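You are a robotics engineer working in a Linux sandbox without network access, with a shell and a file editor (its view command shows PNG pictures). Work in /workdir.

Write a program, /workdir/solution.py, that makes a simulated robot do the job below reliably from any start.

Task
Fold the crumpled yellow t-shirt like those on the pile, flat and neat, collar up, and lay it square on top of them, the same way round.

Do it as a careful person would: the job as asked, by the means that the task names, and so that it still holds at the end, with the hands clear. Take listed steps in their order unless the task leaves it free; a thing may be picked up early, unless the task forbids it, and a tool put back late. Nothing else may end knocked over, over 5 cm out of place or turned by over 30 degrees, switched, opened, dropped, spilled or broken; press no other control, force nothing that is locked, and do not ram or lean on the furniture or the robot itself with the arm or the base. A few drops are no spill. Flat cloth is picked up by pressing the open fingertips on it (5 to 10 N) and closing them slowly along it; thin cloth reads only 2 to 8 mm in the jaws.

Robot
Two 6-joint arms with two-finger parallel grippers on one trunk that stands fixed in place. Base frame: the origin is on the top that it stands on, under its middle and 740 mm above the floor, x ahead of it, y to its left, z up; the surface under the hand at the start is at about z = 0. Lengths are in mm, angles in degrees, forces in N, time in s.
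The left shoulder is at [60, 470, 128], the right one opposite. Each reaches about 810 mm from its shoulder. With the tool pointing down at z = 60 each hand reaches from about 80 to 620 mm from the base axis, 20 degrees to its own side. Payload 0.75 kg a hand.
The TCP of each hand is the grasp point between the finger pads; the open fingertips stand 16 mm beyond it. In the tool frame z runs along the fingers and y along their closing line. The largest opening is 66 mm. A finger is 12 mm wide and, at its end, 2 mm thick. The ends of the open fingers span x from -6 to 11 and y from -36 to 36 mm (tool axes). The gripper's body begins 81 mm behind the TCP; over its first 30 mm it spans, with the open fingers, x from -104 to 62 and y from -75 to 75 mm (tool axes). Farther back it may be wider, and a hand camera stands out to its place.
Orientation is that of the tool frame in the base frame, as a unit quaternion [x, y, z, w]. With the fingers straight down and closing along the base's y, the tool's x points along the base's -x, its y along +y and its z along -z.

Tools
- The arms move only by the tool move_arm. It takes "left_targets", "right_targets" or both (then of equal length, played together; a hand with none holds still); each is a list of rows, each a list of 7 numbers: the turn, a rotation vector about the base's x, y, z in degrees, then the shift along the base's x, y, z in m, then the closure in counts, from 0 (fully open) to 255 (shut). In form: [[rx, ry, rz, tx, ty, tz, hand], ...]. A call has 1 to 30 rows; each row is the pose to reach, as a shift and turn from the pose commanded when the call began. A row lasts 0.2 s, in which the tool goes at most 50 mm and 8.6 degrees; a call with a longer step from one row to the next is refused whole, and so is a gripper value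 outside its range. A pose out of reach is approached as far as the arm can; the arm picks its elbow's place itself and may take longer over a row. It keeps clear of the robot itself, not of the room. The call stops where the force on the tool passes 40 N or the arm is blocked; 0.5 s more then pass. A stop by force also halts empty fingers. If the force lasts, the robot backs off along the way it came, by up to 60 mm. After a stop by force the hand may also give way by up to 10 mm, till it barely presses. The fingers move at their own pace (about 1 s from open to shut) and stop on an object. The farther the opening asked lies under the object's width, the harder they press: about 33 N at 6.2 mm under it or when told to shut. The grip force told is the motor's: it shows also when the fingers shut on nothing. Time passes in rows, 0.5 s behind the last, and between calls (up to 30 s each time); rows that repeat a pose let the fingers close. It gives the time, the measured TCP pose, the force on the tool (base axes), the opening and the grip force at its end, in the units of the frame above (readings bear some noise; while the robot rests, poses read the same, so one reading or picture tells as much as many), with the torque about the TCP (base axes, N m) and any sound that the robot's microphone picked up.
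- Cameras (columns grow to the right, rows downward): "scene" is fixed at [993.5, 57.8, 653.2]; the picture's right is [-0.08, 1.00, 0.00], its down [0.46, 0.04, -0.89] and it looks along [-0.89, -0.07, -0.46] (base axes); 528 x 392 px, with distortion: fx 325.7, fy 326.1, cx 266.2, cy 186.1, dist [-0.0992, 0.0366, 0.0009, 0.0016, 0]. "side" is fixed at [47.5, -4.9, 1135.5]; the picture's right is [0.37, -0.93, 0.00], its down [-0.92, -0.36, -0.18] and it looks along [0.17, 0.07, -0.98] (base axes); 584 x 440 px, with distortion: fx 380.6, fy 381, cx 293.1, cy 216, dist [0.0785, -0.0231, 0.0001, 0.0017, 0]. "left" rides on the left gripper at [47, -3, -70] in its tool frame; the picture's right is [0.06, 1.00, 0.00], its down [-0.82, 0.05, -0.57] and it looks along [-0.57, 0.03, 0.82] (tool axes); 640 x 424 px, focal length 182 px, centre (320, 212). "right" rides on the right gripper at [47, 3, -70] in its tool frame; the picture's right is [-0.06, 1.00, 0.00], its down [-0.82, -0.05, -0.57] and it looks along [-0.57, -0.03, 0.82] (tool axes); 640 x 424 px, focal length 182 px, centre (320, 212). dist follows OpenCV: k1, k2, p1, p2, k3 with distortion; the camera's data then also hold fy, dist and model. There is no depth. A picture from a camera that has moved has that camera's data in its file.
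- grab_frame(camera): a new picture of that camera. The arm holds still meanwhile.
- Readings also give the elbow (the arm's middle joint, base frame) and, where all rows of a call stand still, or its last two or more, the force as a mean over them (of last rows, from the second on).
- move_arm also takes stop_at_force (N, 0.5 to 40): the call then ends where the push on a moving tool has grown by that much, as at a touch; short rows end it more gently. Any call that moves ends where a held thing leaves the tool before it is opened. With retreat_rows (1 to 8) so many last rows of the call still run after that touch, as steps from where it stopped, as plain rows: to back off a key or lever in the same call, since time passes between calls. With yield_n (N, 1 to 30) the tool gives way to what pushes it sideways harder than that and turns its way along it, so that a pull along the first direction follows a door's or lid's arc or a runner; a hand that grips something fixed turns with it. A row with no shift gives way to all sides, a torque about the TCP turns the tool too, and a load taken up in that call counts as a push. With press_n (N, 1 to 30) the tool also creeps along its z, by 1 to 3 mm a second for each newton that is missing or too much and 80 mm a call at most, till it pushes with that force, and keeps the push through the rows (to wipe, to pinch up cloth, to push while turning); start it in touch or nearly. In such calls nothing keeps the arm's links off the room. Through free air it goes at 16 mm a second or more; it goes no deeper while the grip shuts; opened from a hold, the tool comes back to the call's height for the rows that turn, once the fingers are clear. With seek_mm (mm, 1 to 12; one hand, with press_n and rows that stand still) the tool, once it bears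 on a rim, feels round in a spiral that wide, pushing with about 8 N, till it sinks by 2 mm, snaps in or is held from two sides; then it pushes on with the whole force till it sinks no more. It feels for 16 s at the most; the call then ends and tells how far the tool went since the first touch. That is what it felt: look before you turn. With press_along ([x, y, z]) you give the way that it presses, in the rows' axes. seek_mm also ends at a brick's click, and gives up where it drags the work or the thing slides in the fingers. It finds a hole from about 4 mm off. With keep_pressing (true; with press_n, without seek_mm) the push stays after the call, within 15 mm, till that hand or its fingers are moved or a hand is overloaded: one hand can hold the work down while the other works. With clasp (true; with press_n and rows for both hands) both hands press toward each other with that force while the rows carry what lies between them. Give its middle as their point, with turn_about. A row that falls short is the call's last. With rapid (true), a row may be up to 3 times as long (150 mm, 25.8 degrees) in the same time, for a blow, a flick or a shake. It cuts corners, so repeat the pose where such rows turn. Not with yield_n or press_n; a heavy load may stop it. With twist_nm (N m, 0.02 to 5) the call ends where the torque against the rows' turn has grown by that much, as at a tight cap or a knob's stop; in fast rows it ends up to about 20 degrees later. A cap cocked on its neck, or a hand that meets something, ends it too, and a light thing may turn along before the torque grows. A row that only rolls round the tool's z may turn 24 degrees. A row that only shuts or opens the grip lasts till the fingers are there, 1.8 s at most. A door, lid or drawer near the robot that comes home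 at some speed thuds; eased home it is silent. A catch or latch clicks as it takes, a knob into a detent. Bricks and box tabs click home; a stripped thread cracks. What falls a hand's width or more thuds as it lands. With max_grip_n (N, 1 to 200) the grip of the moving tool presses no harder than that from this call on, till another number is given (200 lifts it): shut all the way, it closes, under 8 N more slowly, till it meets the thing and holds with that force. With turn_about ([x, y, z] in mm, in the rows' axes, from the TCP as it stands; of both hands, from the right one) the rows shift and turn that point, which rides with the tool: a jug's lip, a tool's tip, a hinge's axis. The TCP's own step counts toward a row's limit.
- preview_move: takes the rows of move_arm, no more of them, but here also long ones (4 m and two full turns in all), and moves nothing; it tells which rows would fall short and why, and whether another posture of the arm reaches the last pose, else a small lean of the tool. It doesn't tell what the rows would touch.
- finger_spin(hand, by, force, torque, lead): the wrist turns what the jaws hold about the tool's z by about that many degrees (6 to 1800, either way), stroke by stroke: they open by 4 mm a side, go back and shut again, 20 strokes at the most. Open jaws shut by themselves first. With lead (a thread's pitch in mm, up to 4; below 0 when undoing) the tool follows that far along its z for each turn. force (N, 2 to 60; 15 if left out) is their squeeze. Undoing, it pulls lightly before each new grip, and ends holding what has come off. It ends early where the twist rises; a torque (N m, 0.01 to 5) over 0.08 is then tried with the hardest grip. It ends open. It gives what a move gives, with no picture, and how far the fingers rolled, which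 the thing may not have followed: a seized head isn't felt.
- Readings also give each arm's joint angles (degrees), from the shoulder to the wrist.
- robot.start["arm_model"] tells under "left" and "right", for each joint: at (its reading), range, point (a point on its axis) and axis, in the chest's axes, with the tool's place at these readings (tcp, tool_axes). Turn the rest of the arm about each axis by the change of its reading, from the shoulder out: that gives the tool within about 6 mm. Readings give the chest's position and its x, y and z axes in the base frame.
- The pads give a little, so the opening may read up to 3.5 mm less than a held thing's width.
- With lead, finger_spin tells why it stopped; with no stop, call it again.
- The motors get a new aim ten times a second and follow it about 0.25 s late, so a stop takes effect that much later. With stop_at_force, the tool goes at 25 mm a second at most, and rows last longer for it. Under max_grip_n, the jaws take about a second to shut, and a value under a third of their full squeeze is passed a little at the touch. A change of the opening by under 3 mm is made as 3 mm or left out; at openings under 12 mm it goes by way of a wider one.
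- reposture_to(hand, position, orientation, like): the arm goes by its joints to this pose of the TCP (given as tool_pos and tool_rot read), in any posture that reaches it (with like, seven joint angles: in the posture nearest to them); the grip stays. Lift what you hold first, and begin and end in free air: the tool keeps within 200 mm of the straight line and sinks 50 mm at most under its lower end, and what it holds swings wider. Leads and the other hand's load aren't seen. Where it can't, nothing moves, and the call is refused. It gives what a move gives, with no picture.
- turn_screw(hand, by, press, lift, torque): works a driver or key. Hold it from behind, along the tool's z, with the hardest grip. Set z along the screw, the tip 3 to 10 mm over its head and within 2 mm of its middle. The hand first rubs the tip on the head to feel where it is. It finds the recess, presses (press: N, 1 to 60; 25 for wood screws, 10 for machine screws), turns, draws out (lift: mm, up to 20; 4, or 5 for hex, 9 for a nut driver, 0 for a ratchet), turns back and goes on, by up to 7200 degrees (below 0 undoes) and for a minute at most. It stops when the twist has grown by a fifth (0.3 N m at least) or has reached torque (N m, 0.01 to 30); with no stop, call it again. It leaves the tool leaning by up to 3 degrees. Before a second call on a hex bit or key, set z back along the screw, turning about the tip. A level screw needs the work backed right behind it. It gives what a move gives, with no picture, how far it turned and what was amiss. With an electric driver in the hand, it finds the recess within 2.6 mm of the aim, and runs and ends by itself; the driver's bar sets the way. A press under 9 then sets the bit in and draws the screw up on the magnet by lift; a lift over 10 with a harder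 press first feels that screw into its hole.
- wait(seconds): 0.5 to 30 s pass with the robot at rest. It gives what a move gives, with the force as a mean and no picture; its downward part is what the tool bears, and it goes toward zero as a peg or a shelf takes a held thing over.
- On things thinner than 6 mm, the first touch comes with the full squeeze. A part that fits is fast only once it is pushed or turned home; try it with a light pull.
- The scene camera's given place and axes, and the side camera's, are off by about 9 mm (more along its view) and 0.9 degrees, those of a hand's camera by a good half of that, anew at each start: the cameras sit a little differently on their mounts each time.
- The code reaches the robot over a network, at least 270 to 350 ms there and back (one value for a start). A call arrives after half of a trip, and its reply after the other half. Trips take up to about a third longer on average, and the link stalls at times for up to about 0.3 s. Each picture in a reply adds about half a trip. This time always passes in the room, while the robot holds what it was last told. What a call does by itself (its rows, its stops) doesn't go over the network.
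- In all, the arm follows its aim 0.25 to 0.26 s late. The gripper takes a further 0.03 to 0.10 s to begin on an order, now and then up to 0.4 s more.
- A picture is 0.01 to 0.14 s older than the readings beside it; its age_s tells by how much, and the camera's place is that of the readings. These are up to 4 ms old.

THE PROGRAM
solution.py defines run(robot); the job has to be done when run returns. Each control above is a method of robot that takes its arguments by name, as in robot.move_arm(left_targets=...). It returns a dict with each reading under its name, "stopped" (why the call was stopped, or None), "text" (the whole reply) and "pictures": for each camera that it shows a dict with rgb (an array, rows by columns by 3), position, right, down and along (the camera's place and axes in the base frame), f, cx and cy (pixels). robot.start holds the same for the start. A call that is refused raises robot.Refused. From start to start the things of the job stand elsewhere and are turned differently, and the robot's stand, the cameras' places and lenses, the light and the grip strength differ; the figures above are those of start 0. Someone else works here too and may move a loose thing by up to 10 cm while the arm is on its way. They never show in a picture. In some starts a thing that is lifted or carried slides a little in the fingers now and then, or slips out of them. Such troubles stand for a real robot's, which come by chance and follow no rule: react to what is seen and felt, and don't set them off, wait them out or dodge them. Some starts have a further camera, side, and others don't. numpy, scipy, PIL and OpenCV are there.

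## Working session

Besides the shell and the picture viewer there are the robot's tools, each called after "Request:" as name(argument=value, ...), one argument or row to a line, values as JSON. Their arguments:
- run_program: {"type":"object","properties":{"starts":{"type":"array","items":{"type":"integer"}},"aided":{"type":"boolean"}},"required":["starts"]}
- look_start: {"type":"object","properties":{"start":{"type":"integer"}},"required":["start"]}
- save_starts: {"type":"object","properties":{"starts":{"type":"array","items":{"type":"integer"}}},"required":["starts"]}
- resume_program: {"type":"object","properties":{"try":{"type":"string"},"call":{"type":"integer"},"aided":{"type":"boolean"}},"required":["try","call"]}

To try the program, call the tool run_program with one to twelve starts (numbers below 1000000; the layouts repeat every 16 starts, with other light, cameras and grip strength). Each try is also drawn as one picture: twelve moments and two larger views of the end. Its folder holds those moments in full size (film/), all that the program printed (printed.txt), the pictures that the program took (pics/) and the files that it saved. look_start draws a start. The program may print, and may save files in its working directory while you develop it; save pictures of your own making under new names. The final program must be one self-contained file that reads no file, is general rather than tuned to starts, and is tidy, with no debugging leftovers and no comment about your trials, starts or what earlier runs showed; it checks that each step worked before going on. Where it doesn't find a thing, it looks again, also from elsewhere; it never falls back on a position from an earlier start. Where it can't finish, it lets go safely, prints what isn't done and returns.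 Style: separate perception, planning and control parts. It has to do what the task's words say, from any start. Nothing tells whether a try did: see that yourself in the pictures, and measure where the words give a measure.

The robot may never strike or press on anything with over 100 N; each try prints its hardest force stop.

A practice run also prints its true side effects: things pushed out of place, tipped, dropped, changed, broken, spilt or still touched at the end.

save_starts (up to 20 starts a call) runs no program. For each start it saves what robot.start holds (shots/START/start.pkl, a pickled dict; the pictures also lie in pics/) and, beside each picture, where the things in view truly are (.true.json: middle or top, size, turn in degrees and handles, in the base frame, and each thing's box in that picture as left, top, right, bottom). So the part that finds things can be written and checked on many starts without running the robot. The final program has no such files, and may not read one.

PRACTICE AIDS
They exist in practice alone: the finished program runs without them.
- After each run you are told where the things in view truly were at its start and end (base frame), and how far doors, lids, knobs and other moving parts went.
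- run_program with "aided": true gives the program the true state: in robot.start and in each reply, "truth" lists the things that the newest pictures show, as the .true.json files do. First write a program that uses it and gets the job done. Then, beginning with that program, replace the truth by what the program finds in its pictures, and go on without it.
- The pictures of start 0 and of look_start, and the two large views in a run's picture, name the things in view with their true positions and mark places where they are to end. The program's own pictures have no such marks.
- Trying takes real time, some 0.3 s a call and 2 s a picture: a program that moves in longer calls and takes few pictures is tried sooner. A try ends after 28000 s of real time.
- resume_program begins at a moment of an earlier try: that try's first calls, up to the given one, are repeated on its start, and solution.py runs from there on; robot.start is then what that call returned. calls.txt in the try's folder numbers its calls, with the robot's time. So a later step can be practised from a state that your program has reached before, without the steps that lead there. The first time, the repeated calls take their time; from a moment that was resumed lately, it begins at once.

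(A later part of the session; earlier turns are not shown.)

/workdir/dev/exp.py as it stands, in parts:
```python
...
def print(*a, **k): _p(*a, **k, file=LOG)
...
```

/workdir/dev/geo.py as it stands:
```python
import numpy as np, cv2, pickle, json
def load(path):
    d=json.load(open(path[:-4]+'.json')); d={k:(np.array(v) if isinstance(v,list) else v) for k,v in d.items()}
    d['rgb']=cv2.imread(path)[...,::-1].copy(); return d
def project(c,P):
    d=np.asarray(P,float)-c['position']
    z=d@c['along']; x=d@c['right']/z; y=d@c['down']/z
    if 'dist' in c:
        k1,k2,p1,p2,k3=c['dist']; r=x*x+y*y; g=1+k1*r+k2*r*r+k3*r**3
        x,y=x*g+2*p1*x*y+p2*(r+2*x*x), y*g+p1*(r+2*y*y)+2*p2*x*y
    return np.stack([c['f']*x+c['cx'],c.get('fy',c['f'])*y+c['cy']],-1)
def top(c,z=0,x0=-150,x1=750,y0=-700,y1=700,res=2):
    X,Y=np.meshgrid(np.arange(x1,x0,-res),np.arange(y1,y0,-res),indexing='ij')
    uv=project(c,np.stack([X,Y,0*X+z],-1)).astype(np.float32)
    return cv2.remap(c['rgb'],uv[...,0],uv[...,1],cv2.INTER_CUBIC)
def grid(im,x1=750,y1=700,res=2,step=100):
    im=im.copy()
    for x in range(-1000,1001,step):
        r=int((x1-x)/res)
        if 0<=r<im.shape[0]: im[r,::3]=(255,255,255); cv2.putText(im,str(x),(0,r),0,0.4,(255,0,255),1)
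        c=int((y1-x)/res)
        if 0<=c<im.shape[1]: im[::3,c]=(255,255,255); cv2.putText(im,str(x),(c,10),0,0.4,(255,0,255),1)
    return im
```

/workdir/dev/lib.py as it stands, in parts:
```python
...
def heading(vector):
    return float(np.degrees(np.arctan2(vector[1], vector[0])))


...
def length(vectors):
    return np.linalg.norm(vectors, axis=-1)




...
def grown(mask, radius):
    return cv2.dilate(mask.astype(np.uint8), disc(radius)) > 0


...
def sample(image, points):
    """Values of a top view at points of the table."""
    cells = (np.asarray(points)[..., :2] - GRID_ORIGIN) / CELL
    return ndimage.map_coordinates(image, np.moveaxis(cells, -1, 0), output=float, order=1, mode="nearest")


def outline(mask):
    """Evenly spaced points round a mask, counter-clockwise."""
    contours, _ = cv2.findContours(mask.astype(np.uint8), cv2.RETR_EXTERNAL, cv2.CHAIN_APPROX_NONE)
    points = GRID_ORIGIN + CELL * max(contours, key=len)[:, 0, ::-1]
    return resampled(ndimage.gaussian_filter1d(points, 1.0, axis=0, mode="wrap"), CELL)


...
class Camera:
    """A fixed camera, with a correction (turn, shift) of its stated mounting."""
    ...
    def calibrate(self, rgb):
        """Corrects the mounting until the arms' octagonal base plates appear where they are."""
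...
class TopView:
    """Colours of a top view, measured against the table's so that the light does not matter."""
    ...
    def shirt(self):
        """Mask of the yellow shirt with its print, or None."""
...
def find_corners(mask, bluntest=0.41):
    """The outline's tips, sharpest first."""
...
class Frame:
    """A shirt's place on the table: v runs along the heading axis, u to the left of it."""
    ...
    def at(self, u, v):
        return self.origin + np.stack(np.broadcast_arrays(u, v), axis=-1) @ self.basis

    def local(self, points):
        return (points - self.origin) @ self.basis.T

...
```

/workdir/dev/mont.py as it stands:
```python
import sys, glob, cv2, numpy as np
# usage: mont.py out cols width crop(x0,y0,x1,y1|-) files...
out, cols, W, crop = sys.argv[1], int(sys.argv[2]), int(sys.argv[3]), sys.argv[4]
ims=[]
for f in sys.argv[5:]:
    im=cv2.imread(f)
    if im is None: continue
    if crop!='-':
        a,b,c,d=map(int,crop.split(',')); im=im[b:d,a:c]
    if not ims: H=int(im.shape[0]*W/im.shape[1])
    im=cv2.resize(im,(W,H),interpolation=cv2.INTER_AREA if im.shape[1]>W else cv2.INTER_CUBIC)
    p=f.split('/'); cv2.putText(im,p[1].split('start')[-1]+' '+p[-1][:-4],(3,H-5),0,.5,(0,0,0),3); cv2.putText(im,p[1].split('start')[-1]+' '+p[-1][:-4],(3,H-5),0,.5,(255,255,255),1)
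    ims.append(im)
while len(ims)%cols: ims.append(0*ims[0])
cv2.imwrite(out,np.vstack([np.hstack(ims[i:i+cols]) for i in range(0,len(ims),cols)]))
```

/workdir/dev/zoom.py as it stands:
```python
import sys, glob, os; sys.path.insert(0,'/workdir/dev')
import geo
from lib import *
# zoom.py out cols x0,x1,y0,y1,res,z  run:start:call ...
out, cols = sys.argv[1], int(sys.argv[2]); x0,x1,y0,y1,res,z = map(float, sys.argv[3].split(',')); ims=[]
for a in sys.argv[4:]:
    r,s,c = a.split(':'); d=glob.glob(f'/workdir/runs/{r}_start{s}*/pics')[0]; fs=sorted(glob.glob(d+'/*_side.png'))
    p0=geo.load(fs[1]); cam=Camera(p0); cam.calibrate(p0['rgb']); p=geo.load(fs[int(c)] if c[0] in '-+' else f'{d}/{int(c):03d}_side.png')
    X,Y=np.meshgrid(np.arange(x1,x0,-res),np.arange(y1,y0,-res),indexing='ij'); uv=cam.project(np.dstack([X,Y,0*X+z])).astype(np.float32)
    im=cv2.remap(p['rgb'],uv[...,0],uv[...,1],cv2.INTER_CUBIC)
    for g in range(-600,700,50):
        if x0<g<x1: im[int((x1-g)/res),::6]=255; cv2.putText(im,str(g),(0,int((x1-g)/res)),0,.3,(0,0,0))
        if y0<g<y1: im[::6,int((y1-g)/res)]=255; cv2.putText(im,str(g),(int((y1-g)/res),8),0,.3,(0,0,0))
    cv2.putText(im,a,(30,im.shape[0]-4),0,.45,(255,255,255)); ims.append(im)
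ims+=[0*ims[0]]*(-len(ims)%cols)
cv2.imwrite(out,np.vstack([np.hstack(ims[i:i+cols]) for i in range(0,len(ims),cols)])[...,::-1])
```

View /workdir/view/a.png

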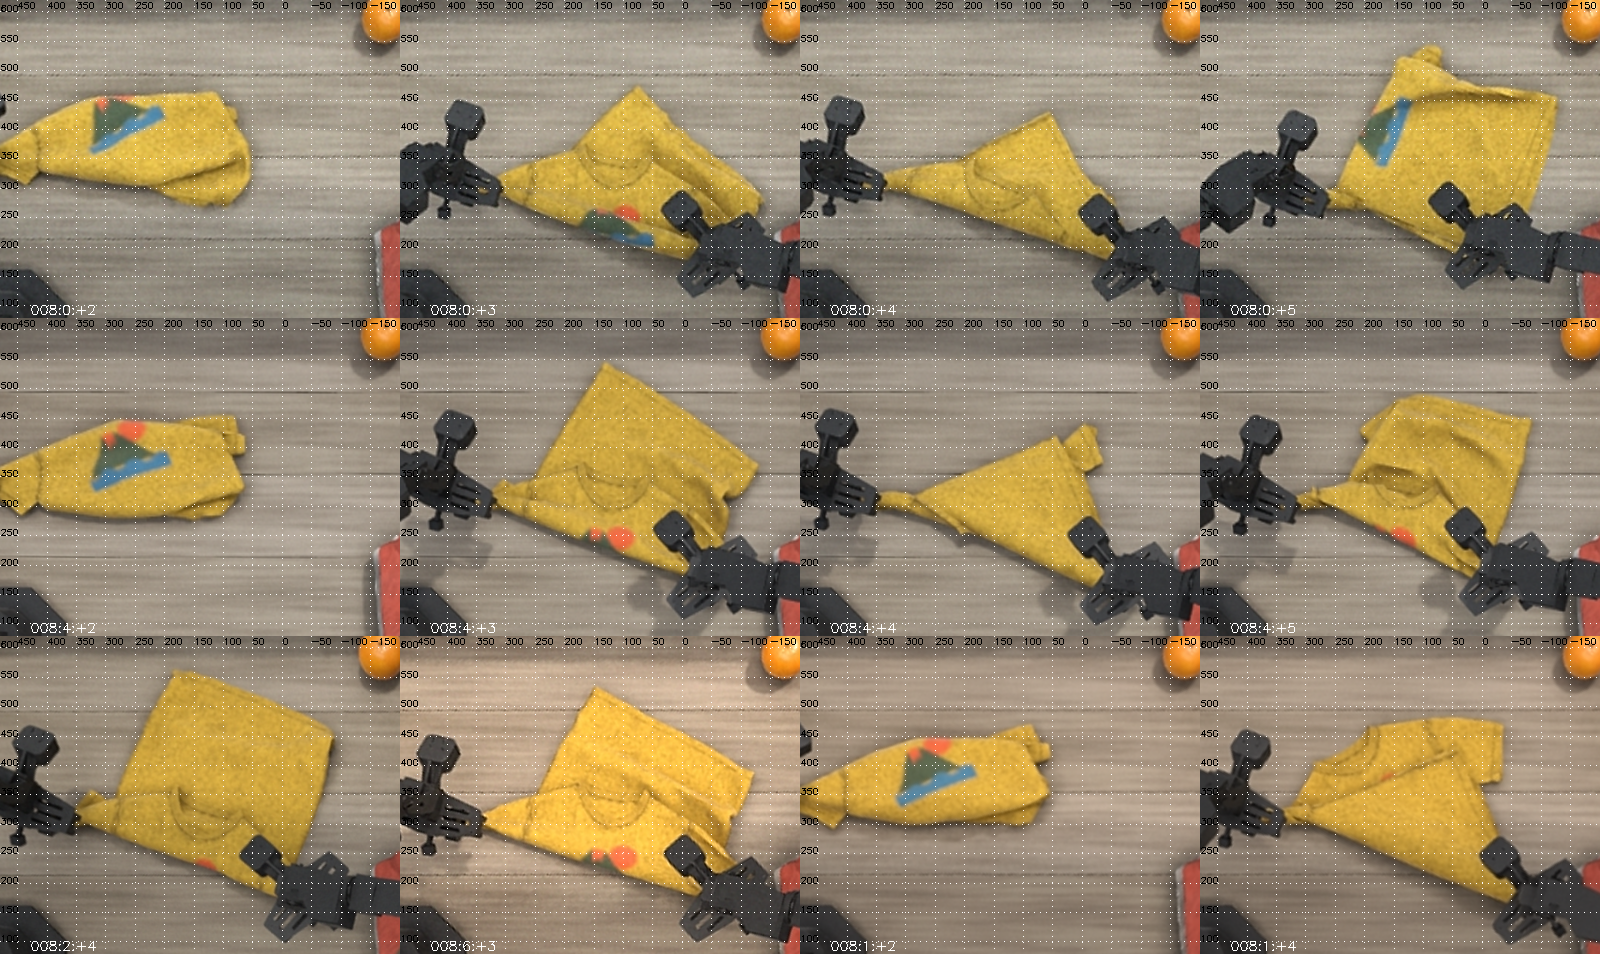

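```bash
cd /workdir; for s in 0 1 11; do ls runs/008_start$s/pics/*_side.png | xargs -n1 basename | tr '\n' ' '; echo; done; python3 dev/zoom.py view/a.png 4 40,620,-220,380,1.5,4 008:0:77 008:0:89 008:0:98 008:0:108 008:1:-6 008:1:-5 008:1:-4 008:1:-3 008:11:-4 008:11:-3 008:11:-2 008:11:-1; python3 dev/mont.py view/b.png 3 520 - runs/008_start9/film/07_38s.png runs/008_start11/film/0[4-8]*.png
```

```text
000_side.png 002_side.png 009_side.png 016_side.png 024_side.png 032_side.png 041_side.png 050_side.png 057_side.png 065_side.png 077_side.png 089_side.png 098_side.png 108_side.png 120_side.png 136_side.png 
000_side.png 002_side.png 009_side.png 017_side.png 024_side.png 032_side.png 045_side.png 057_side.png 068_side.png 078_side.png 091_side.png 107_side.png 
000_side.png 002_side.png 009_side.png 016_side.png 029_side.png 039_side.png 049_side.png 053_side.png 
```

View /workdir/view/a.png

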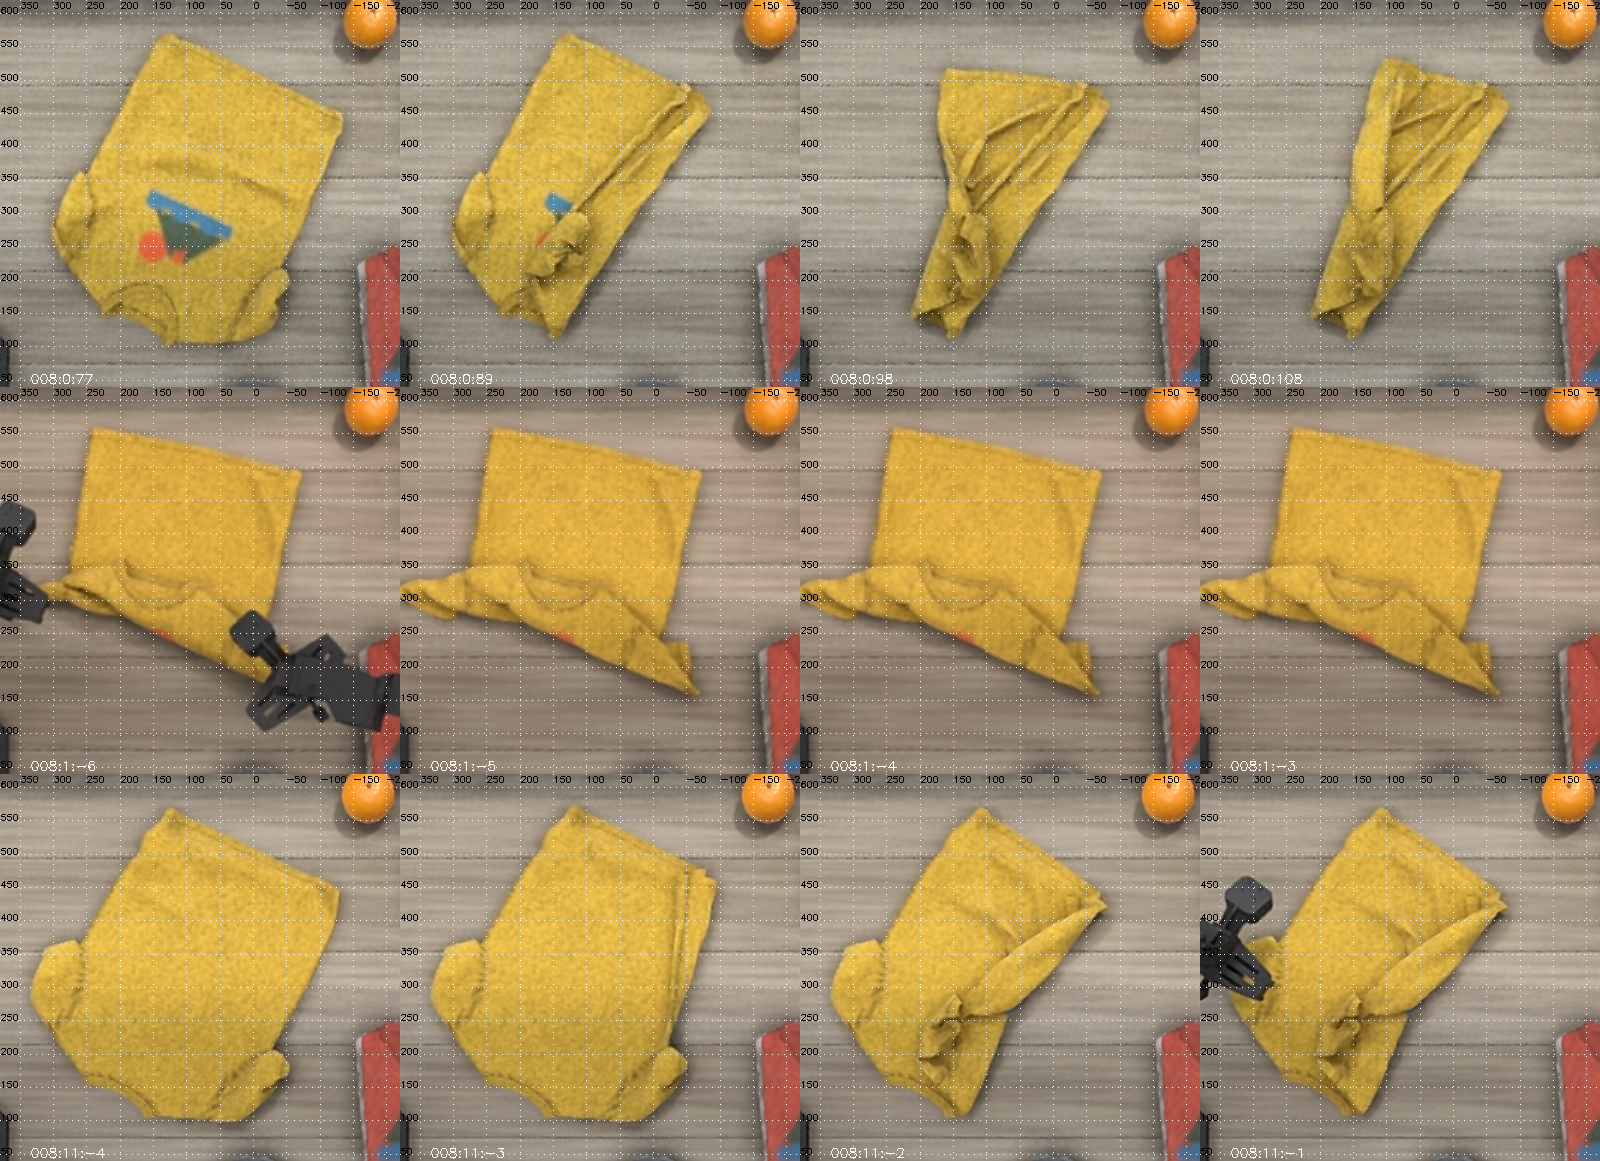

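View /workdir/view/b.png

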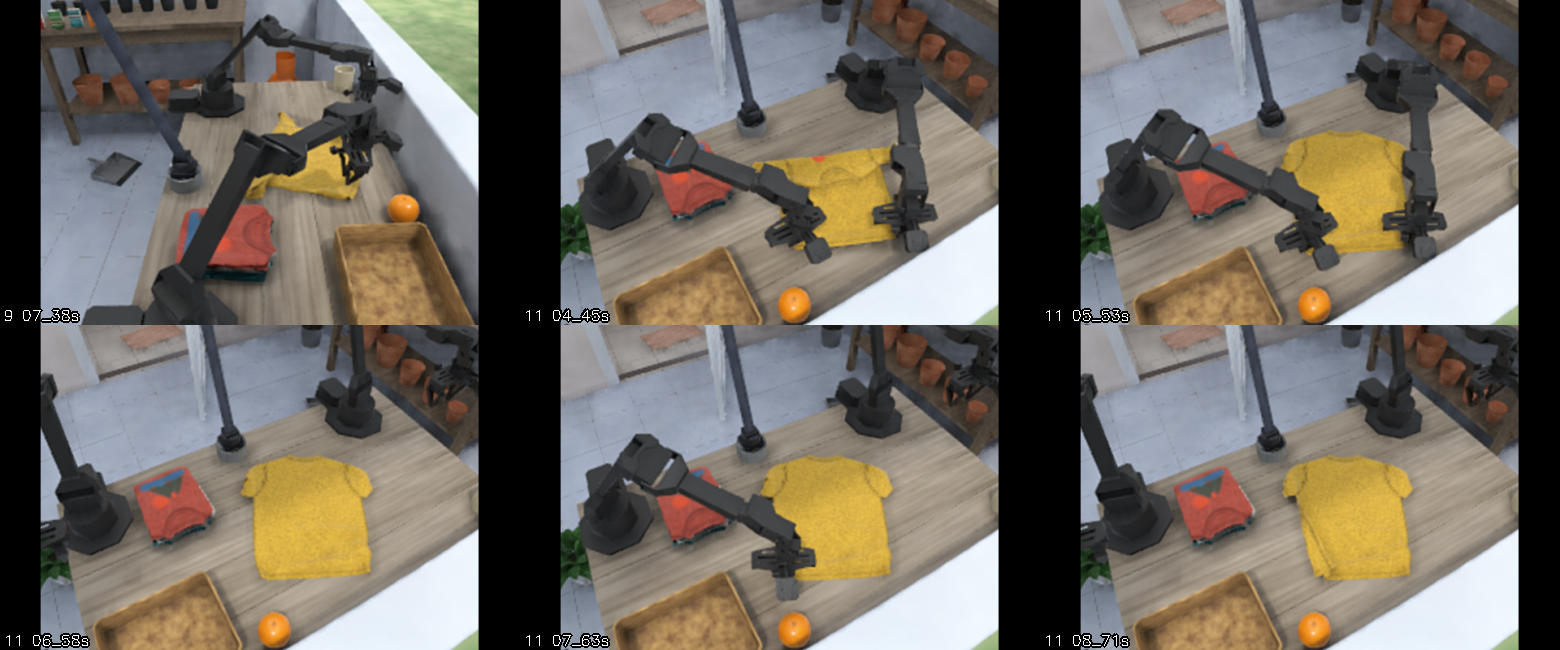

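```bash
cd /workdir; sed -i "s#d=glob.glob(f'/workdir/runs/{r}_start{s}\*/pics')\[0\]#d=f'/workdir/runs/{r}_start{s}/pics'#" dev/zoom.py
cat > dev/data.py <<'EOF'
import sys, glob, re, ast; sys.path.insert(0,'/workdir/dev')
import geo
from lib import *
np.set_printoptions(precision=0, suppress=True, linewidth=220)
def looks(runs):
    for d in sorted(sum([glob.glob(f'/workdir/runs/{r}_start*') for r in runs], [])):
        fs=sorted(glob.glob(d+'/pics/*_side.png'))[1:]; L=open(d+'/log.txt').read().split('\n')
        T=[(ast.literal_eval(re.search(r'pic (\[\[.*?\]\])',l).group(1)), L[i+1].split()[1]) for i,l in enumerate(L) if ' pic ' in l]
        p=geo.load(fs[0]); cam=Camera(p); cam.calibrate(p['rgb'])
        for k,(f,(t,name)) in enumerate(zip(fs,T)):
            yield f"{d[-12:].split('/')[-1].replace('_start',':')}:+{k+1}", name, cam, geo.load(f)['rgb'], np.array(t,float)
EOF
cat > /tmp/t.py <<'EOF'
import sys; sys.path.insert(0,'/workdir/dev')
from data import *
rows=[]
for tag,name,cam,rgb,t in looks(['007','008']):
    if name not in ('draped','apex','hem'): continue
    v=TopView(cam,rgb,4.); m=v.shirt(); cs=find_corners(m,0.45); B=outline(m); hid=grown(v.dark,8).astype(np.float32)
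    for a,b in permutations(cs,2):
        d=length(a.place-b.place)
        if not 200<d<345: continue
        fr=Frame((a.place+b.place)/2,heading(a.place-b.place)-90); us=np.linspace(-d/2+30,d/2-30,40); vs=np.arange(-30,60,1.)
        M=sample(m.astype(np.float32),fr.at(us[:,None],vs))>0.5; ok=sample(hid,fr.at(us,5))<0.5
        if ok.sum()<20 or M[ok][:,50:].mean()<0.97 or M[ok][:,:10].mean()>0.05: continue
        e=vs[np.argmax(M,1)]; k=np.polyfit(us[ok],e[ok],2); dev=np.abs(e-np.polyval(k,us))[ok].max(); e=np.polyval(k,us)
        prof=np.median(sample(v.light,fr.at(us[ok,None],e[ok,None]+np.arange(6,42,2.))),axis=0); prof-=np.median(prof)
        H=t[:2,:2]; dist=lambda p: np.abs(Frame(H[0],heading(H[1]-H[0])).local(p)[0])
        true=max(dist(a.place),dist(b.place))<22
        rows.append((true,tag,round(d),round(dev),(prof*100).round().astype(int)))
for r in sorted(rows,key=lambda r:r[0])[::2]: print(*r)
EOF
python3 /tmp/t.py
```

```text
False 007:0:+4 310 4 [-17 -13 -11  -9  -7  -4  -3  -2   0   0   0   1   1   1   2   2   3   4]
False 007:0:+5 224 2 [ 4  4  3  2  0 -1 -2 -3 -2  0  0  0  0 -1  0  0  0  1]
False 007:1:+3 303 2 [-26 -22 -17 -13 -10  -7  -4  -1   0   0   0   1   2   2   2   2   4   4]
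False 007:10:+4 219 1 [ 0  0 -1 -1 -1 -1 -1  0  0  0  1  1  0  0  1  0 -1 -1]
False 007:10:+5 255 1 [-2  0  0  0  0  0  0  0  0  0  1  1 -1  0  1  1  1  1]
False 007:10:+7 218 2 [ 3  3  4  3  3  3  2  2  1 -1 -2 -2 -3 -3 -3 -2 -3 -2]
False 007:10:+7 228 2 [ 1  0  0 -2 -3 -4 -4 -4 -3 -2  0  1  1  1  1  2  2  3]
False 007:11:+3 210 2 [-4 -2 -1  0  1  1  1  0  1  0 -1 -1 -1  0  1  1  0 -1]
False 007:11:+4 233 1 [-4 -2 -1 -1 -2 -2 -2 -1  0  0  1  1  1  1  1  2  2  1]
False 007:11:+5 341 8 [ -3   0   0   1   0   0  -1  -1   0   0   0   0   1  -1  -3  -6  -9 -10]
False 007:2:+5 263 4 [ 0 -2 -4 -6 -6 -3 -1  0  0  0  0  0  0  0  0  0  1  2]
False 007:2:+6 229 1 [-1  2  3  4  3  2  0 -2 -3 -3 -3 -3 -1 -1  1  1  2  0]
False 007:3:+4 223 2 [ 2  3  2  1  0 -1 -1 -2 -2 -2 -2  0  2  1  0  0  1  2]
False 007:3:+6 342 4 [-11  -8  -4  -3  -1   0   0   1   1   2   1   1   1   1   0  -1  -2  -4]
False 007:4:+4 319 2 [-23 -17 -12  -9  -6  -4  -2   0   0   1   1   1   1   0   1   1   0   0]
False 007:4:+5 277 2 [-13  -7  -3  -1  -1  -4  -2  -1   0   1   4   3   4   1   1   0   2   2]
False 007:5:+3 293 2 [-21 -14  -8  -5  -3   0   1   1   3   4   3   1  -2  -2  -1   0   1   4]
False 007:5:+5 216 1 [ 2  2  2  2  2  1  0 -1 -1  0  0  0 -1  0 -1 -1  0  1]
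False 007:6:+4 285 2 [-3 -1 -1  0  0  0 -1 -1 -1  0  0  0  1  1  1  1  1  1]
False 007:6:+5 220 2 [ 1  1  0  0  1  1  1  1  0  0 -1 -2 -3 -2 -2 -1  0 -1]
False 007:7:+3 321 3 [-12  -7  -4  -2   0   1   1   3   4   4   3   1  -1  -2  -1  -1   0   1]
False 007:7:+4 237 2 [-8 -3 -2  0  0 -1  0  0  0  0  1  1  2  2  1  1  1  1]
False 007:7:+5 302 6 [-4  0  0  0  0 -1 -2 -3 -2 -2 -1  0  1  2  2  1  1 -1]
False 007:8:+3 254 18 [-7 -4 -2 -1 -1  1  1  1  1  1  0  1  1  0  0 -1 -2 -1]
False 007:8:+3 296 21 [-8 -5 -4 -1 -1  0  1  1  1  0  0  0  0  1 -1  0  0  0]
False 007:8:+4 228 1 [ 6  7  6  6  5  4  2  1  0  0 -1 -1 -1 -2 -1  0 -1 -1]
False 007:9:+3 344 5 [-23 -18 -15 -12 -10  -7  -5  -3  -1   1   3   4   3   4   4   5   6   6]
False 007:9:+4 328 4 [ 0  2  2  2  1  0  0 -1 -2 -2 -3 -3 -1  0  1  2  2  0]
False 008:0:+5 274 5 [  9   9   9   9   9   7   5   3   1  -1 -10 -16 -17 -20 -20 -18 -16 -14]
False 008:0:+9 282 5 [ 0  0  0 -1 -1  0 -1 -2 -1  0  1  2  2  1  0 -1  0 -1]
False 008:0:+10 344 7 [ 2  2  2  2  2  1  1  0  0  0 -1 -1 -1 -1 -1  0 -1  0]
False 008:0:+10 339 8 [-1  1  0  0  0  0 -1 -1  0  1  1  1  1  0  0 -1 -1  0]
False 008:1:+4 233 2 [ 3  3  2  1  1  0  0  0 -1 -1 -1 -1 -1 -1 -1  0  1  1]
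False 008:1:+5 225 2 [-2  0  1  1  0 -1 -1 -1 -2 -1  0  0  0  0  1  1  0  1]
False 008:1:+6 304 9 [ 2  3  3  3  2  1 -1 -1 -2 -2 -1 -1  0 -1  0  0  1  2]
False 008:1:+6 339 11 [-8 -2 -1 -1 -1 -1 -1  0  0  0  0  0  1  2  2  2  2  3]
False 008:10:+5 308 4 [-1  1  1  1  0  0  0  0  0  0  0  0  0  0  0  0  1  1]
False 008:11:+3 243 2 [-5 -2  0  0 -1 -2 -2 -1  0  0  0  0  0  0  0  1  1  1]
False 008:11:+4 297 13 [ 0  2  1  1  2  2  3  2  1  0 -1 -2 -1 -1 -2 -2 -1  0]
False 008:2:+3 239 17 [-8 -7 -4 -2  0 -1  0  2  2  1  1  1  1  1  0  0 -1  0]
False 008:2:+4 308 22 [-4 -2 -1 -2 -2 -1 -1  0  0  0  1  1  1  1  1  2  2  1]
False 008:2:+7 227 2 [ 2  1  0  0  0  0 -1  0 -1  0  0  0  1  2  2  2  2  2]
False 008:2:+8 251 2 [ 0  0 -1 -2 -2 -2 -1 -1  0  0  0  1  1  1  1  1  1  1]
False 008:2:+9 248 3 [-14  -7  -3   0   1   2   3   2   2   1   0   0  -1  -1  -1  -1   0   0]
False 008:3:+4 219 2 [-5 -1  1  2  2  1  1  0  0  0  0  0 -1 -1 -1  0  1  1]
False 008:4:+3 307 17 [-5  0  0 -1 -1 -1  0  1  1  0  0  1  0  0  0  0  0  0]
False 008:4:+7 274 5 [-1  0  0  0  0  0  0  0  1  0  1  1  0  0 -1 -1 -1 -2]
False 008:4:+9 264 11 [ -1   1   2   4   4   5   4   2   1   2  -1  -4  -4  -6 -10 -13 -13 -11]
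False 008:5:+4 230 1 [ 1  0  0  0 -1 -1 -1 -1  0  0  0  0 -1 -1  0  0  0  1]
False 008:5:+8 226 2 [ 4  5  4  3  2  2  1  0 -1 -1  0 -1 -1 -2 -1  0  0  0]
False 008:5:+10 232 1 [ 5  4  3  2  0  0 -1  0  0  0  0  0  0 -1 -1  0  1  1]
False 008:6:+5 295 1 [ 0  2  2  2  0 -1 -2 -3 -3 -1  0  0  0  0  1  2  2  2]
False 008:7:+3 222 2 [ 1  2  2  1  1  0  0  0  0  0 -1 -1 -2 -1 -1 -1  0  0]
False 008:7:+4 225 2 [-9 -3  0  0  1  0  0  0  0 -1  0  0  0  0  0  0  0  0]
False 008:8:+4 260 6 [-5 -1  1  2  2  0  0  0  0 -1 -1 -1  0  0  0  0  1  1]
False 008:9:+3 229 2 [-7 -2  0  0  0  0  0  0  0 -1  0  0  0  0  0  0  0  1]
True 007:1:+3 223 1 [ 2  1 -1 -4 -5 -4 -2  0  0  0  0  1  0  0  0  1  2  2]
True 007:10:+5 307 2 [-1 -2 -4 -5 -5 -3 -2  0  0  0  0  0  0  1  1  1  1  1]
True 007:2:+4 224 1 [ 3  0 -1 -3 -1  0  2  2  0  0  0  1  0 -1 -1 -1 -1 -3]
True 007:2:+6 237 4 [-3 -1 -1  0  0 -2 -4 -3  0  1  3  3  2  2  1  0  0  1]
True 007:4:+4 260 3 [-1 -1 -3 -5 -5 -4 -2 -1  0  0  1  1  1  1  1  3  3  3]
True 007:5:+4 213 2 [-2 -2 -4 -6 -5 -3  0  1  1  0  0  0  0  0  1  2  2  2]
True 007:7:+4 302 1 [-1 -2 -4 -6 -6 -3 -1  0  0  0  0  0  0  0  1  0  0  1]
True 008:0:+9 295 2 [-2 -3 -5 -5 -4 -1  0  0  0  0  0  1  1  1  2  2  3  2]
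True 008:1:+5 304 1 [ 0 -1 -4 -5 -4 -2  0  0  0  0  0  0  1  1  2  2  3  2]
True 008:10:+3 296 1 [-1 -2 -3 -3 -2  0  1  2  1  1  0  0  0  0  0  0  0  0]
True 008:11:+3 302 2 [-1 -2 -4 -6 -6 -3 -1  0  1  0  0  0  0  0  1  1  1  1]
True 008:2:+4 291 2 [-3 -4 -5 -4 -2  0  1  1  1  0  0  0  0  0  0  1  1  1]
True 008:4:+3 311 2 [-1 -2 -4 -5 -5 -3 -1  0  0  0  0  0  0  0  0  1  1  1]
True 008:6:+5 318 2 [-3 -4 -6 -6 -4 -1  0  0  0  0  0  0  0  0  0  1  1  1]
True 008:8:+4 303 3 [-2 -3 -5 -5 -3 -1  0  0  0  0  0  0  0  0  0  1  1  0]
```

```bash
cd /workdir; ls; ls src dev runs | head -100; wc -l src/* dev/*.py
```

```text
dev
mock
pics
runs
shots
solution.py
src
start0
view
dev:
__pycache__
build.py
cloth.py
col.py
ctl.py
data.py
exp.py
exp1.py
exp2.py
geo.py
jit.py
lib.py
mock.py
mont.py
oct.py
old
sc.py
seq.py
sheet.py
tab.py
tcal.py
tmask.py
tshape.py
wrap.py
zoom.py

runs:
004_start1
005_start12
005_start14
005_start3
005_start7
006_start0
006_start1
006_start10
006_start11
006_start2
006_start3
006_start4
006_start5
006_start6
006_start7
006_start8
006_start9
007_start0
007_start1
007_start10
007_start11
007_start2
007_start3
007_start4
007_start5
007_start6
007_start7
007_start8
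007_start9
008_start0
008_start1
008_start10
008_start11
008_start2
008_start3
008_start4
008_start5
008_start6
008_start7
008_start8
008_start9

src:
a_head.py
b_see.py
b_shape.py
c_arm.py
e_ctl.py
    34 src/a_head.py
   178 src/b_see.py
   105 src/b_shape.py
   104 src/c_arm.py
   119 src/e_ctl.py
     3 dev/build.py
   228 dev/cloth.py
    14 dev/col.py
    69 dev/ctl.py
    11 dev/data.py
    59 dev/exp.py
   181 dev/exp1.py
   146 dev/exp2.py
    23 dev/geo.py
    99 dev/jit.py
   540 dev/lib.py
   149 dev/mock.py
    15 dev/mont.py
     8 dev/oct.py
    10 dev/sc.py
    11 dev/seq.py
    13 dev/sheet.py
    11 dev/tab.py
    18 dev/tcal.py
    15 dev/tmask.py
    18 dev/tshape.py
    36 dev/wrap.py
    16 dev/zoom.py
  2233 total
```

```bash
cd /workdir; cat src/a_head.py src/b_see.py src/b_shape.py
```

```text
from itertools import permutations, zip_longest

import cv2
import numpy as np
from scipy import ndimage
from scipy.optimize import least_squares
from scipy.spatial.distance import cdist
from scipy.spatial.transform import Rotation

# Lengths are in mm and angles in degrees, in the robot's base frame.
LEFT, RIGHT = "left", "right"
HANDS = (LEFT, RIGHT)


class Setback(Exception):
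    """A step did not go as planned; the job has to look again."""


def unit(degrees):
    return np.array([np.cos(np.radians(degrees)), np.sin(np.radians(degrees))])


def heading(vector):
    return float(np.degrees(np.arctan2(vector[1], vector[0])))


def wrap(degrees, period=360):
    return (degrees + period / 2) % period - period / 2


def length(vectors):
    return np.linalg.norm(vectors, axis=-1)




# ======================================================================================
# Perception: the table as seen from above
# ======================================================================================

CELL = 2.0
GRID_ORIGIN, GRID_SHAPE = np.array([-100.0, -620.0]), (380, 650)
GRID = GRID_ORIGIN + CELL * np.stack(np.indices(GRID_SHAPE), axis=-1)
BASE_PLATES, PLATE_RADIUS = np.array([[60.0, 470], [60.0, -470]]), 103.0


def disc(radius):
    cells = int(round(radius / CELL))
    return (np.hypot(*np.ogrid[-cells:cells + 1, -cells:cells + 1]) <= cells + 0.3).astype(np.uint8)


def grown(mask, radius):
    return cv2.dilate(mask.astype(np.uint8), disc(radius)) > 0


def shrunk(mask, radius):
    return cv2.erode(mask.astype(np.uint8), disc(radius)) > 0


def largest(mask):
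    labels, count = ndimage.label(mask)
    return labels == 1 + np.argmax(np.bincount(labels.ravel(), minlength=2)[1:])


def filled(polygon):
    """Mask of the cells inside a polygon."""
    mask = np.zeros(GRID_SHAPE, np.uint8)
    cells = (np.asarray(polygon)[:, :2] - GRID_ORIGIN) / CELL
    cv2.fillPoly(mask, [np.round(16 * cells[:, ::-1]).astype(np.int32)], 1, shift=4)
    return mask > 0


def hull(points):
    return cv2.convexHull(np.asarray(points, np.float32))[:, 0].astype(float)


def sample(image, points):
    """Values of a top view at points of the table."""
    cells = (np.asarray(points)[..., :2] - GRID_ORIGIN) / CELL
    return ndimage.map_coordinates(image, np.moveaxis(cells, -1, 0), output=float, order=1, mode="nearest")


def outline(mask):
    """Evenly spaced points round a mask, counter-clockwise."""
    contours, _ = cv2.findContours(mask.astype(np.uint8), cv2.RETR_EXTERNAL, cv2.CHAIN_APPROX_NONE)
    points = GRID_ORIGIN + CELL * max(contours, key=len)[:, 0, ::-1]
    return resampled(ndimage.gaussian_filter1d(points, 1.0, axis=0, mode="wrap"), CELL)


def resampled(polygon, spacing):
    closed = np.r_[polygon, polygon[:1]]
    along = np.r_[0, np.cumsum(length(np.diff(closed, axis=0)))]
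    places = np.arange(0, along[-1], spacing)
    return np.c_[np.interp(places, along, closed[:, 0]), np.interp(places, along, closed[:, 1])]


class Camera:
    """A fixed camera, with a correction (turn, shift) of its stated mounting."""

    def __init__(self, picture):
        self.data = picture
        self.correction = np.zeros(6)

    def position(self):
        return np.asarray(self.data["position"]) + self.correction[3:]

    def project(self, points, correction=None):
        data = self.data
        correction = self.correction if correction is None else correction
        axes = Rotation.from_rotvec(correction[:3], degrees=True).apply([data["right"], data["down"], data["along"]])
        seen = (points - np.asarray(data["position"]) - correction[3:]) @ axes.T
        x, y = np.moveaxis(seen[..., :2] / np.maximum(seen[..., 2:], 1.0), -1, 0)
        k1, k2, p1, p2, k3 = data.get("dist", np.zeros(5))
        r2 = np.minimum(x * x + y * y, 1.5)
        gain = 1 + r2 * (k1 + r2 * (k2 + r2 * k3))
        return np.stack([data["cx"] + data["f"] * (x * gain + 2 * p1 * x * y + p2 * (r2 + 2 * x * x)),
                         data["cy"] + data.get("fy", data["f"]) * (y * gain + p1 * (r2 + 2 * y * y) + 2 * p2 * x * y)],
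                        axis=-1)

    def top_view(self, rgb, height):
        """The picture laid out on a level plane; black where the camera does not look."""
        pixels = self.project(np.dstack([GRID, np.full(GRID_SHAPE, height)])).astype(np.float32)
        return cv2.remap(rgb, pixels[..., 0], pixels[..., 1], cv2.INTER_LINEAR).astype(np.float32)

    def calibrate(self, rgb):
        """Corrects the mounting until the arms' octagonal base plates appear where they are."""
        for reach, step in ((40, 2.0), (5, 0.5)):
            brightness = self.top_view(rgb, 4.0).mean(axis=2)
            shifts = [plate_shift(brightness, centre, reach, step) for centre in BASE_PLATES]
            marks = np.array([[*centre + (50, -50 * np.sign(centre[1])), 4.0] for centre in BASE_PLATES])
            found = [index for index, shift in enumerate(shifts) if shift is not None]
            if not found:
                return
            pixels = self.project(np.array([marks[index] + (*shifts[index], 0) for index in found]))
            self.correction = least_squares(
                lambda trial: np.r_[3 * (self.project(marks[found], trial) - pixels).ravel(),
                                    trial / (0.55, 0.55, 0.55, 5, 5, 9)], self.correction).x


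def plate_shift(brightness, centre, reach, step):
    """How far from its place a dark base plate appears, or None if too little of it shows."""
    sides = np.array([unit(-np.sign(centre[1]) * angle) for angle in (0, 45, 90, 135)])
    normals = np.repeat(sides, 12, axis=0)
    offsets = np.tile(np.linspace(-33, 33, 12), len(sides))[:, None]
    edge = centre + PLATE_RADIUS * normals + offsets * (normals[:, ::-1] * (1, -1))
    span = np.arange(-reach, reach + step, step)
    shifts = np.stack(np.meshgrid(span, span), axis=-1).reshape(-1, 1, 2)
    outer, inner = (sample(brightness, edge + shifts + gap * normals) for gap in (2.5, -2.5))
    contrast = np.clip((outer - inner) / (outer + inner + 1), -0.1, 0.6) * (inner > 12)
    best = np.argmax(contrast.sum(axis=1))
    clear_sides = (contrast[best].reshape(len(sides), -1) > 0.1).sum(axis=1) >= 4
    return shifts[best, 0] if clear_sides.sum() >= 2 else None


class TopView:
    """Colours of a top view, measured against the table's so that the light does not matter."""

    def __init__(self, camera, rgb, height):
        self.rgb = camera.top_view(rgb, height)
        self.seen = shrunk(self.rgb.sum(axis=2) > 0, 4)
        logs = np.log(cv2.GaussianBlur(self.rgb, (0, 0), 0.7) + 4)
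        features = np.dstack([logs[..., 0] - logs[..., 1], logs[..., 2] - logs[..., 1], logs[..., 1]])
        table = self.seen & filled([(180, -140), (610, -140), (610, 520), (180, 520)])
        table &= features[..., 1] > np.percentile(features[table][:, 1], 75) - 0.3
        red, blue, light = np.moveaxis(features - np.median(features[table], axis=0), -1, 0)
        self.light = light
        seed = self.seen & (blue < -0.5) & (red < -0.26 * blue) & (red > -0.15)
        self.yellow = self.seen & grown(shrunk(seed, 2), 6) & (blue < -0.33) & (red < 0.06 - 0.3 * blue)
        self.red = self.seen & (red > 0.3) & (red > -0.7 * blue)
        self.blue = self.seen & (red < -0.22) & (blue > 0.05) & (light > -0.5)
        self.green = self.seen & (red < -0.08) & (blue < 0.02) & (light < -0.25)
        self.dark = self.seen & (light < -0.4) & (blue > 0.0) & (red < 0.1) & ~self.blue

    def creased(self):
        """Where the yellow cloth shows the shading of folds and wrinkles."""
        cloth = shrunk(self.yellow, 8).astype(np.float32)
        fine, coarse = (cv2.GaussianBlur(self.light * cloth, (0, 0), blur) / (cv2.GaussianBlur(cloth, (0, 0), blur) + 1e-3)
                        for blur in (1.2, 7))
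        return grown((np.abs(fine - coarse) > 0.07) & (cloth > 0), 6)

    def shirt(self):
        """Mask of the yellow shirt with its print, or None."""
        yellow = self.yellow & largest(grown(self.yellow, 10))
        if yellow.sum() * CELL ** 2 < 3000:
            return None
        printed = grown(shrunk(self.red | self.blue | self.green, 2), 10) & filled(hull(GRID[yellow]))
        return largest(ndimage.binary_fill_holes(shrunk(grown(yellow | printed, 2), 2)))


class Corner:
    """A tip of the cloth's outline: its place, the way into the cloth, and its blunt share of a disc."""

    def __init__(self, place, inward, share=0.25):
        self.place, self.inward, self.share = np.asarray(place, float), inward, share

    def inset(self, depth):
        return self.place + depth * unit(self.inward)


def corner_at(mask, place, radius=32):
    near = GRID[mask]
    near = near[length(near - place) < radius]
    return Corner(place, heading(near.mean(axis=0) - place), len(near) * CELL ** 2 / (np.pi * radius ** 2))


def find_corners(mask, bluntest=0.41):
    """The outline's tips, sharpest first."""
    kernel = disc(32).astype(np.float32)
    border = outline(mask)
    share = sample(cv2.filter2D(mask.astype(np.float32), -1, kernel / kernel.sum()), border)
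    tips = np.nonzero((share == ndimage.minimum_filter1d(share, 31, mode="wrap")) & (share < bluntest))[0]
    return [corner_at(mask, border[index]) for index in tips[np.argsort(share[tips])]]


# ======================================================================================
# Perception: shirts
# ======================================================================================

# The shirt's pattern as (u, v): u across from its middle line, v along from its hem.
HALF_WIDTH, SHIRT_LENGTH = 156.0, 424.0
SLEEVE_TIP = np.array([242.0, 318])
BODY = np.array([(156, 0), (157, 243), (160, 368), (50, 424), (0, 414)], float)
SLEEVE = np.array([(157, 243), (195, 244), (242, 318), (160, 368)], float)


class Frame:
    """A shirt's place on the table: v runs along the heading axis, u to the left of it."""

    def __init__(self, origin, axis):
        self.origin, self.axis = np.asarray(origin, float), axis
        self.basis = np.array([unit(axis + 90), unit(axis)])

    def at(self, u, v):
        return self.origin + np.stack(np.broadcast_arrays(u, v), axis=-1) @ self.basis

    def local(self, points):
        return (points - self.origin) @ self.basis.T

    def side(self, hand):
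        """Sign of u on a hand's side."""
        return np.sign(self.basis[0, 1]) * (1 if hand == LEFT else -1)


def extent(local, axis, where, band=4.0):
    """Least and greatest coordinate along an axis, of the points near a place on the other axis."""
    cut = local[np.abs(local[:, 1 - axis] - where) <= band, axis]
    if len(cut) < 6:
        raise Setback("the shirt is not where it was laid")
    return np.percentile(cut, [0.5, 99.5]) + (-1, 1)


def find_hem(view, mask):
    """The two corners at the end of a clean, hem-wide rectangle of cloth, left one first; or None."""
    cloth, smooth = mask.astype(np.float32), (mask & ~view.creased()).astype(np.float32)
    best, hem = 0.88, None
    across, along = np.linspace(-1, 1, 15), np.linspace(25, 190, 9)
    for first, second in permutations(find_corners(mask), 2):
        half = length(first.place - second.place) / 2
        if not 0.92 < half / HALF_WIDTH < 1.07:
            continue
        for shear in (-0.1, 0, 0.1):
            frame = Frame((first.place + second.place) / 2, heading(first.place - second.place) - 90)
            inside = frame.at(across[:, None] * (half - 14) + shear * along, along)
            beside = frame.at(np.array([[-1], [1]]) * (half + 22) + shear * along, along)
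            score = (sample(smooth, inside).mean() - sample(cloth, beside).mean()
                     - sample(cloth, frame.at(across * half, -24)).mean())
            if score > best:
                best, hem = score, sorted((first, second), key=lambda corner: -corner.place[1])
    return hem


def squared(frame, mask, stretch):
    """The frame set along the middle of the cloth's sides over a stretch of v, and on its near end."""
    for _ in range(2):
        local = frame.local(GRID[mask])
        places = np.linspace(*stretch, 12)
        slope, offset = np.polyfit(places, [extent(local, 0, v).mean() for v in places], 1)
        frame = Frame(frame.at(offset, 0), frame.axis + np.degrees(np.arctan(slope)))
    local = frame.local(GRID[mask])
    return Frame(frame.at(0, np.median([extent(local, 1, u)[0] for u in range(-60, 61, 15)])), frame.axis)


class Rectangle:
    """The box round a folded shirt that lies roughly along a heading; its frame is in its middle."""

    def __init__(self, mask, axis):
        points = GRID[mask]
        frame = Frame(points.mean(axis=0), axis)
        reach = 0.3 * np.ptp(frame.local(points)[:, 1])
        frame = squared(frame, mask, (-reach, reach))
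        low, high = np.percentile(frame.local(points), [0.3, 99.7], axis=0)
        self.frame = Frame(frame.at(*(low + high) / 2), frame.axis)
        self.size = high - low + CELL
        self.fill = len(points) * CELL ** 2 / np.prod(self.size)


def collar_heading(view, mask):
    """Heading from the print's blue band toward the collar, or None if the band does not show."""
    band = largest(shrunk(view.blue & mask, 2))
    if band.sum() * CELL ** 2 < 600:
        return None
    points = GRID[band]
    across = np.linalg.eigh(np.cov(points.T))[1][:, 0]
    mountain = view.green & mask & grown(band, 40)
    return heading(across * np.sign(across @ (GRID[mountain if mountain.any() else mask].mean(0) - points.mean(0))))


def find_pile(view):
    """The box round the pile's top shirt, its axis pointing to the collar; or None."""
    red = largest(shrunk(view.red, 4))
    if red.sum() * CELL ** 2 < 15000:
        return None
    top = grown(ndimage.binary_fill_holes(red | filled(hull(GRID[red]))), 4)
    axis = collar_heading(view, top)
    return None if axis is None else Rectangle(top, axis)
```

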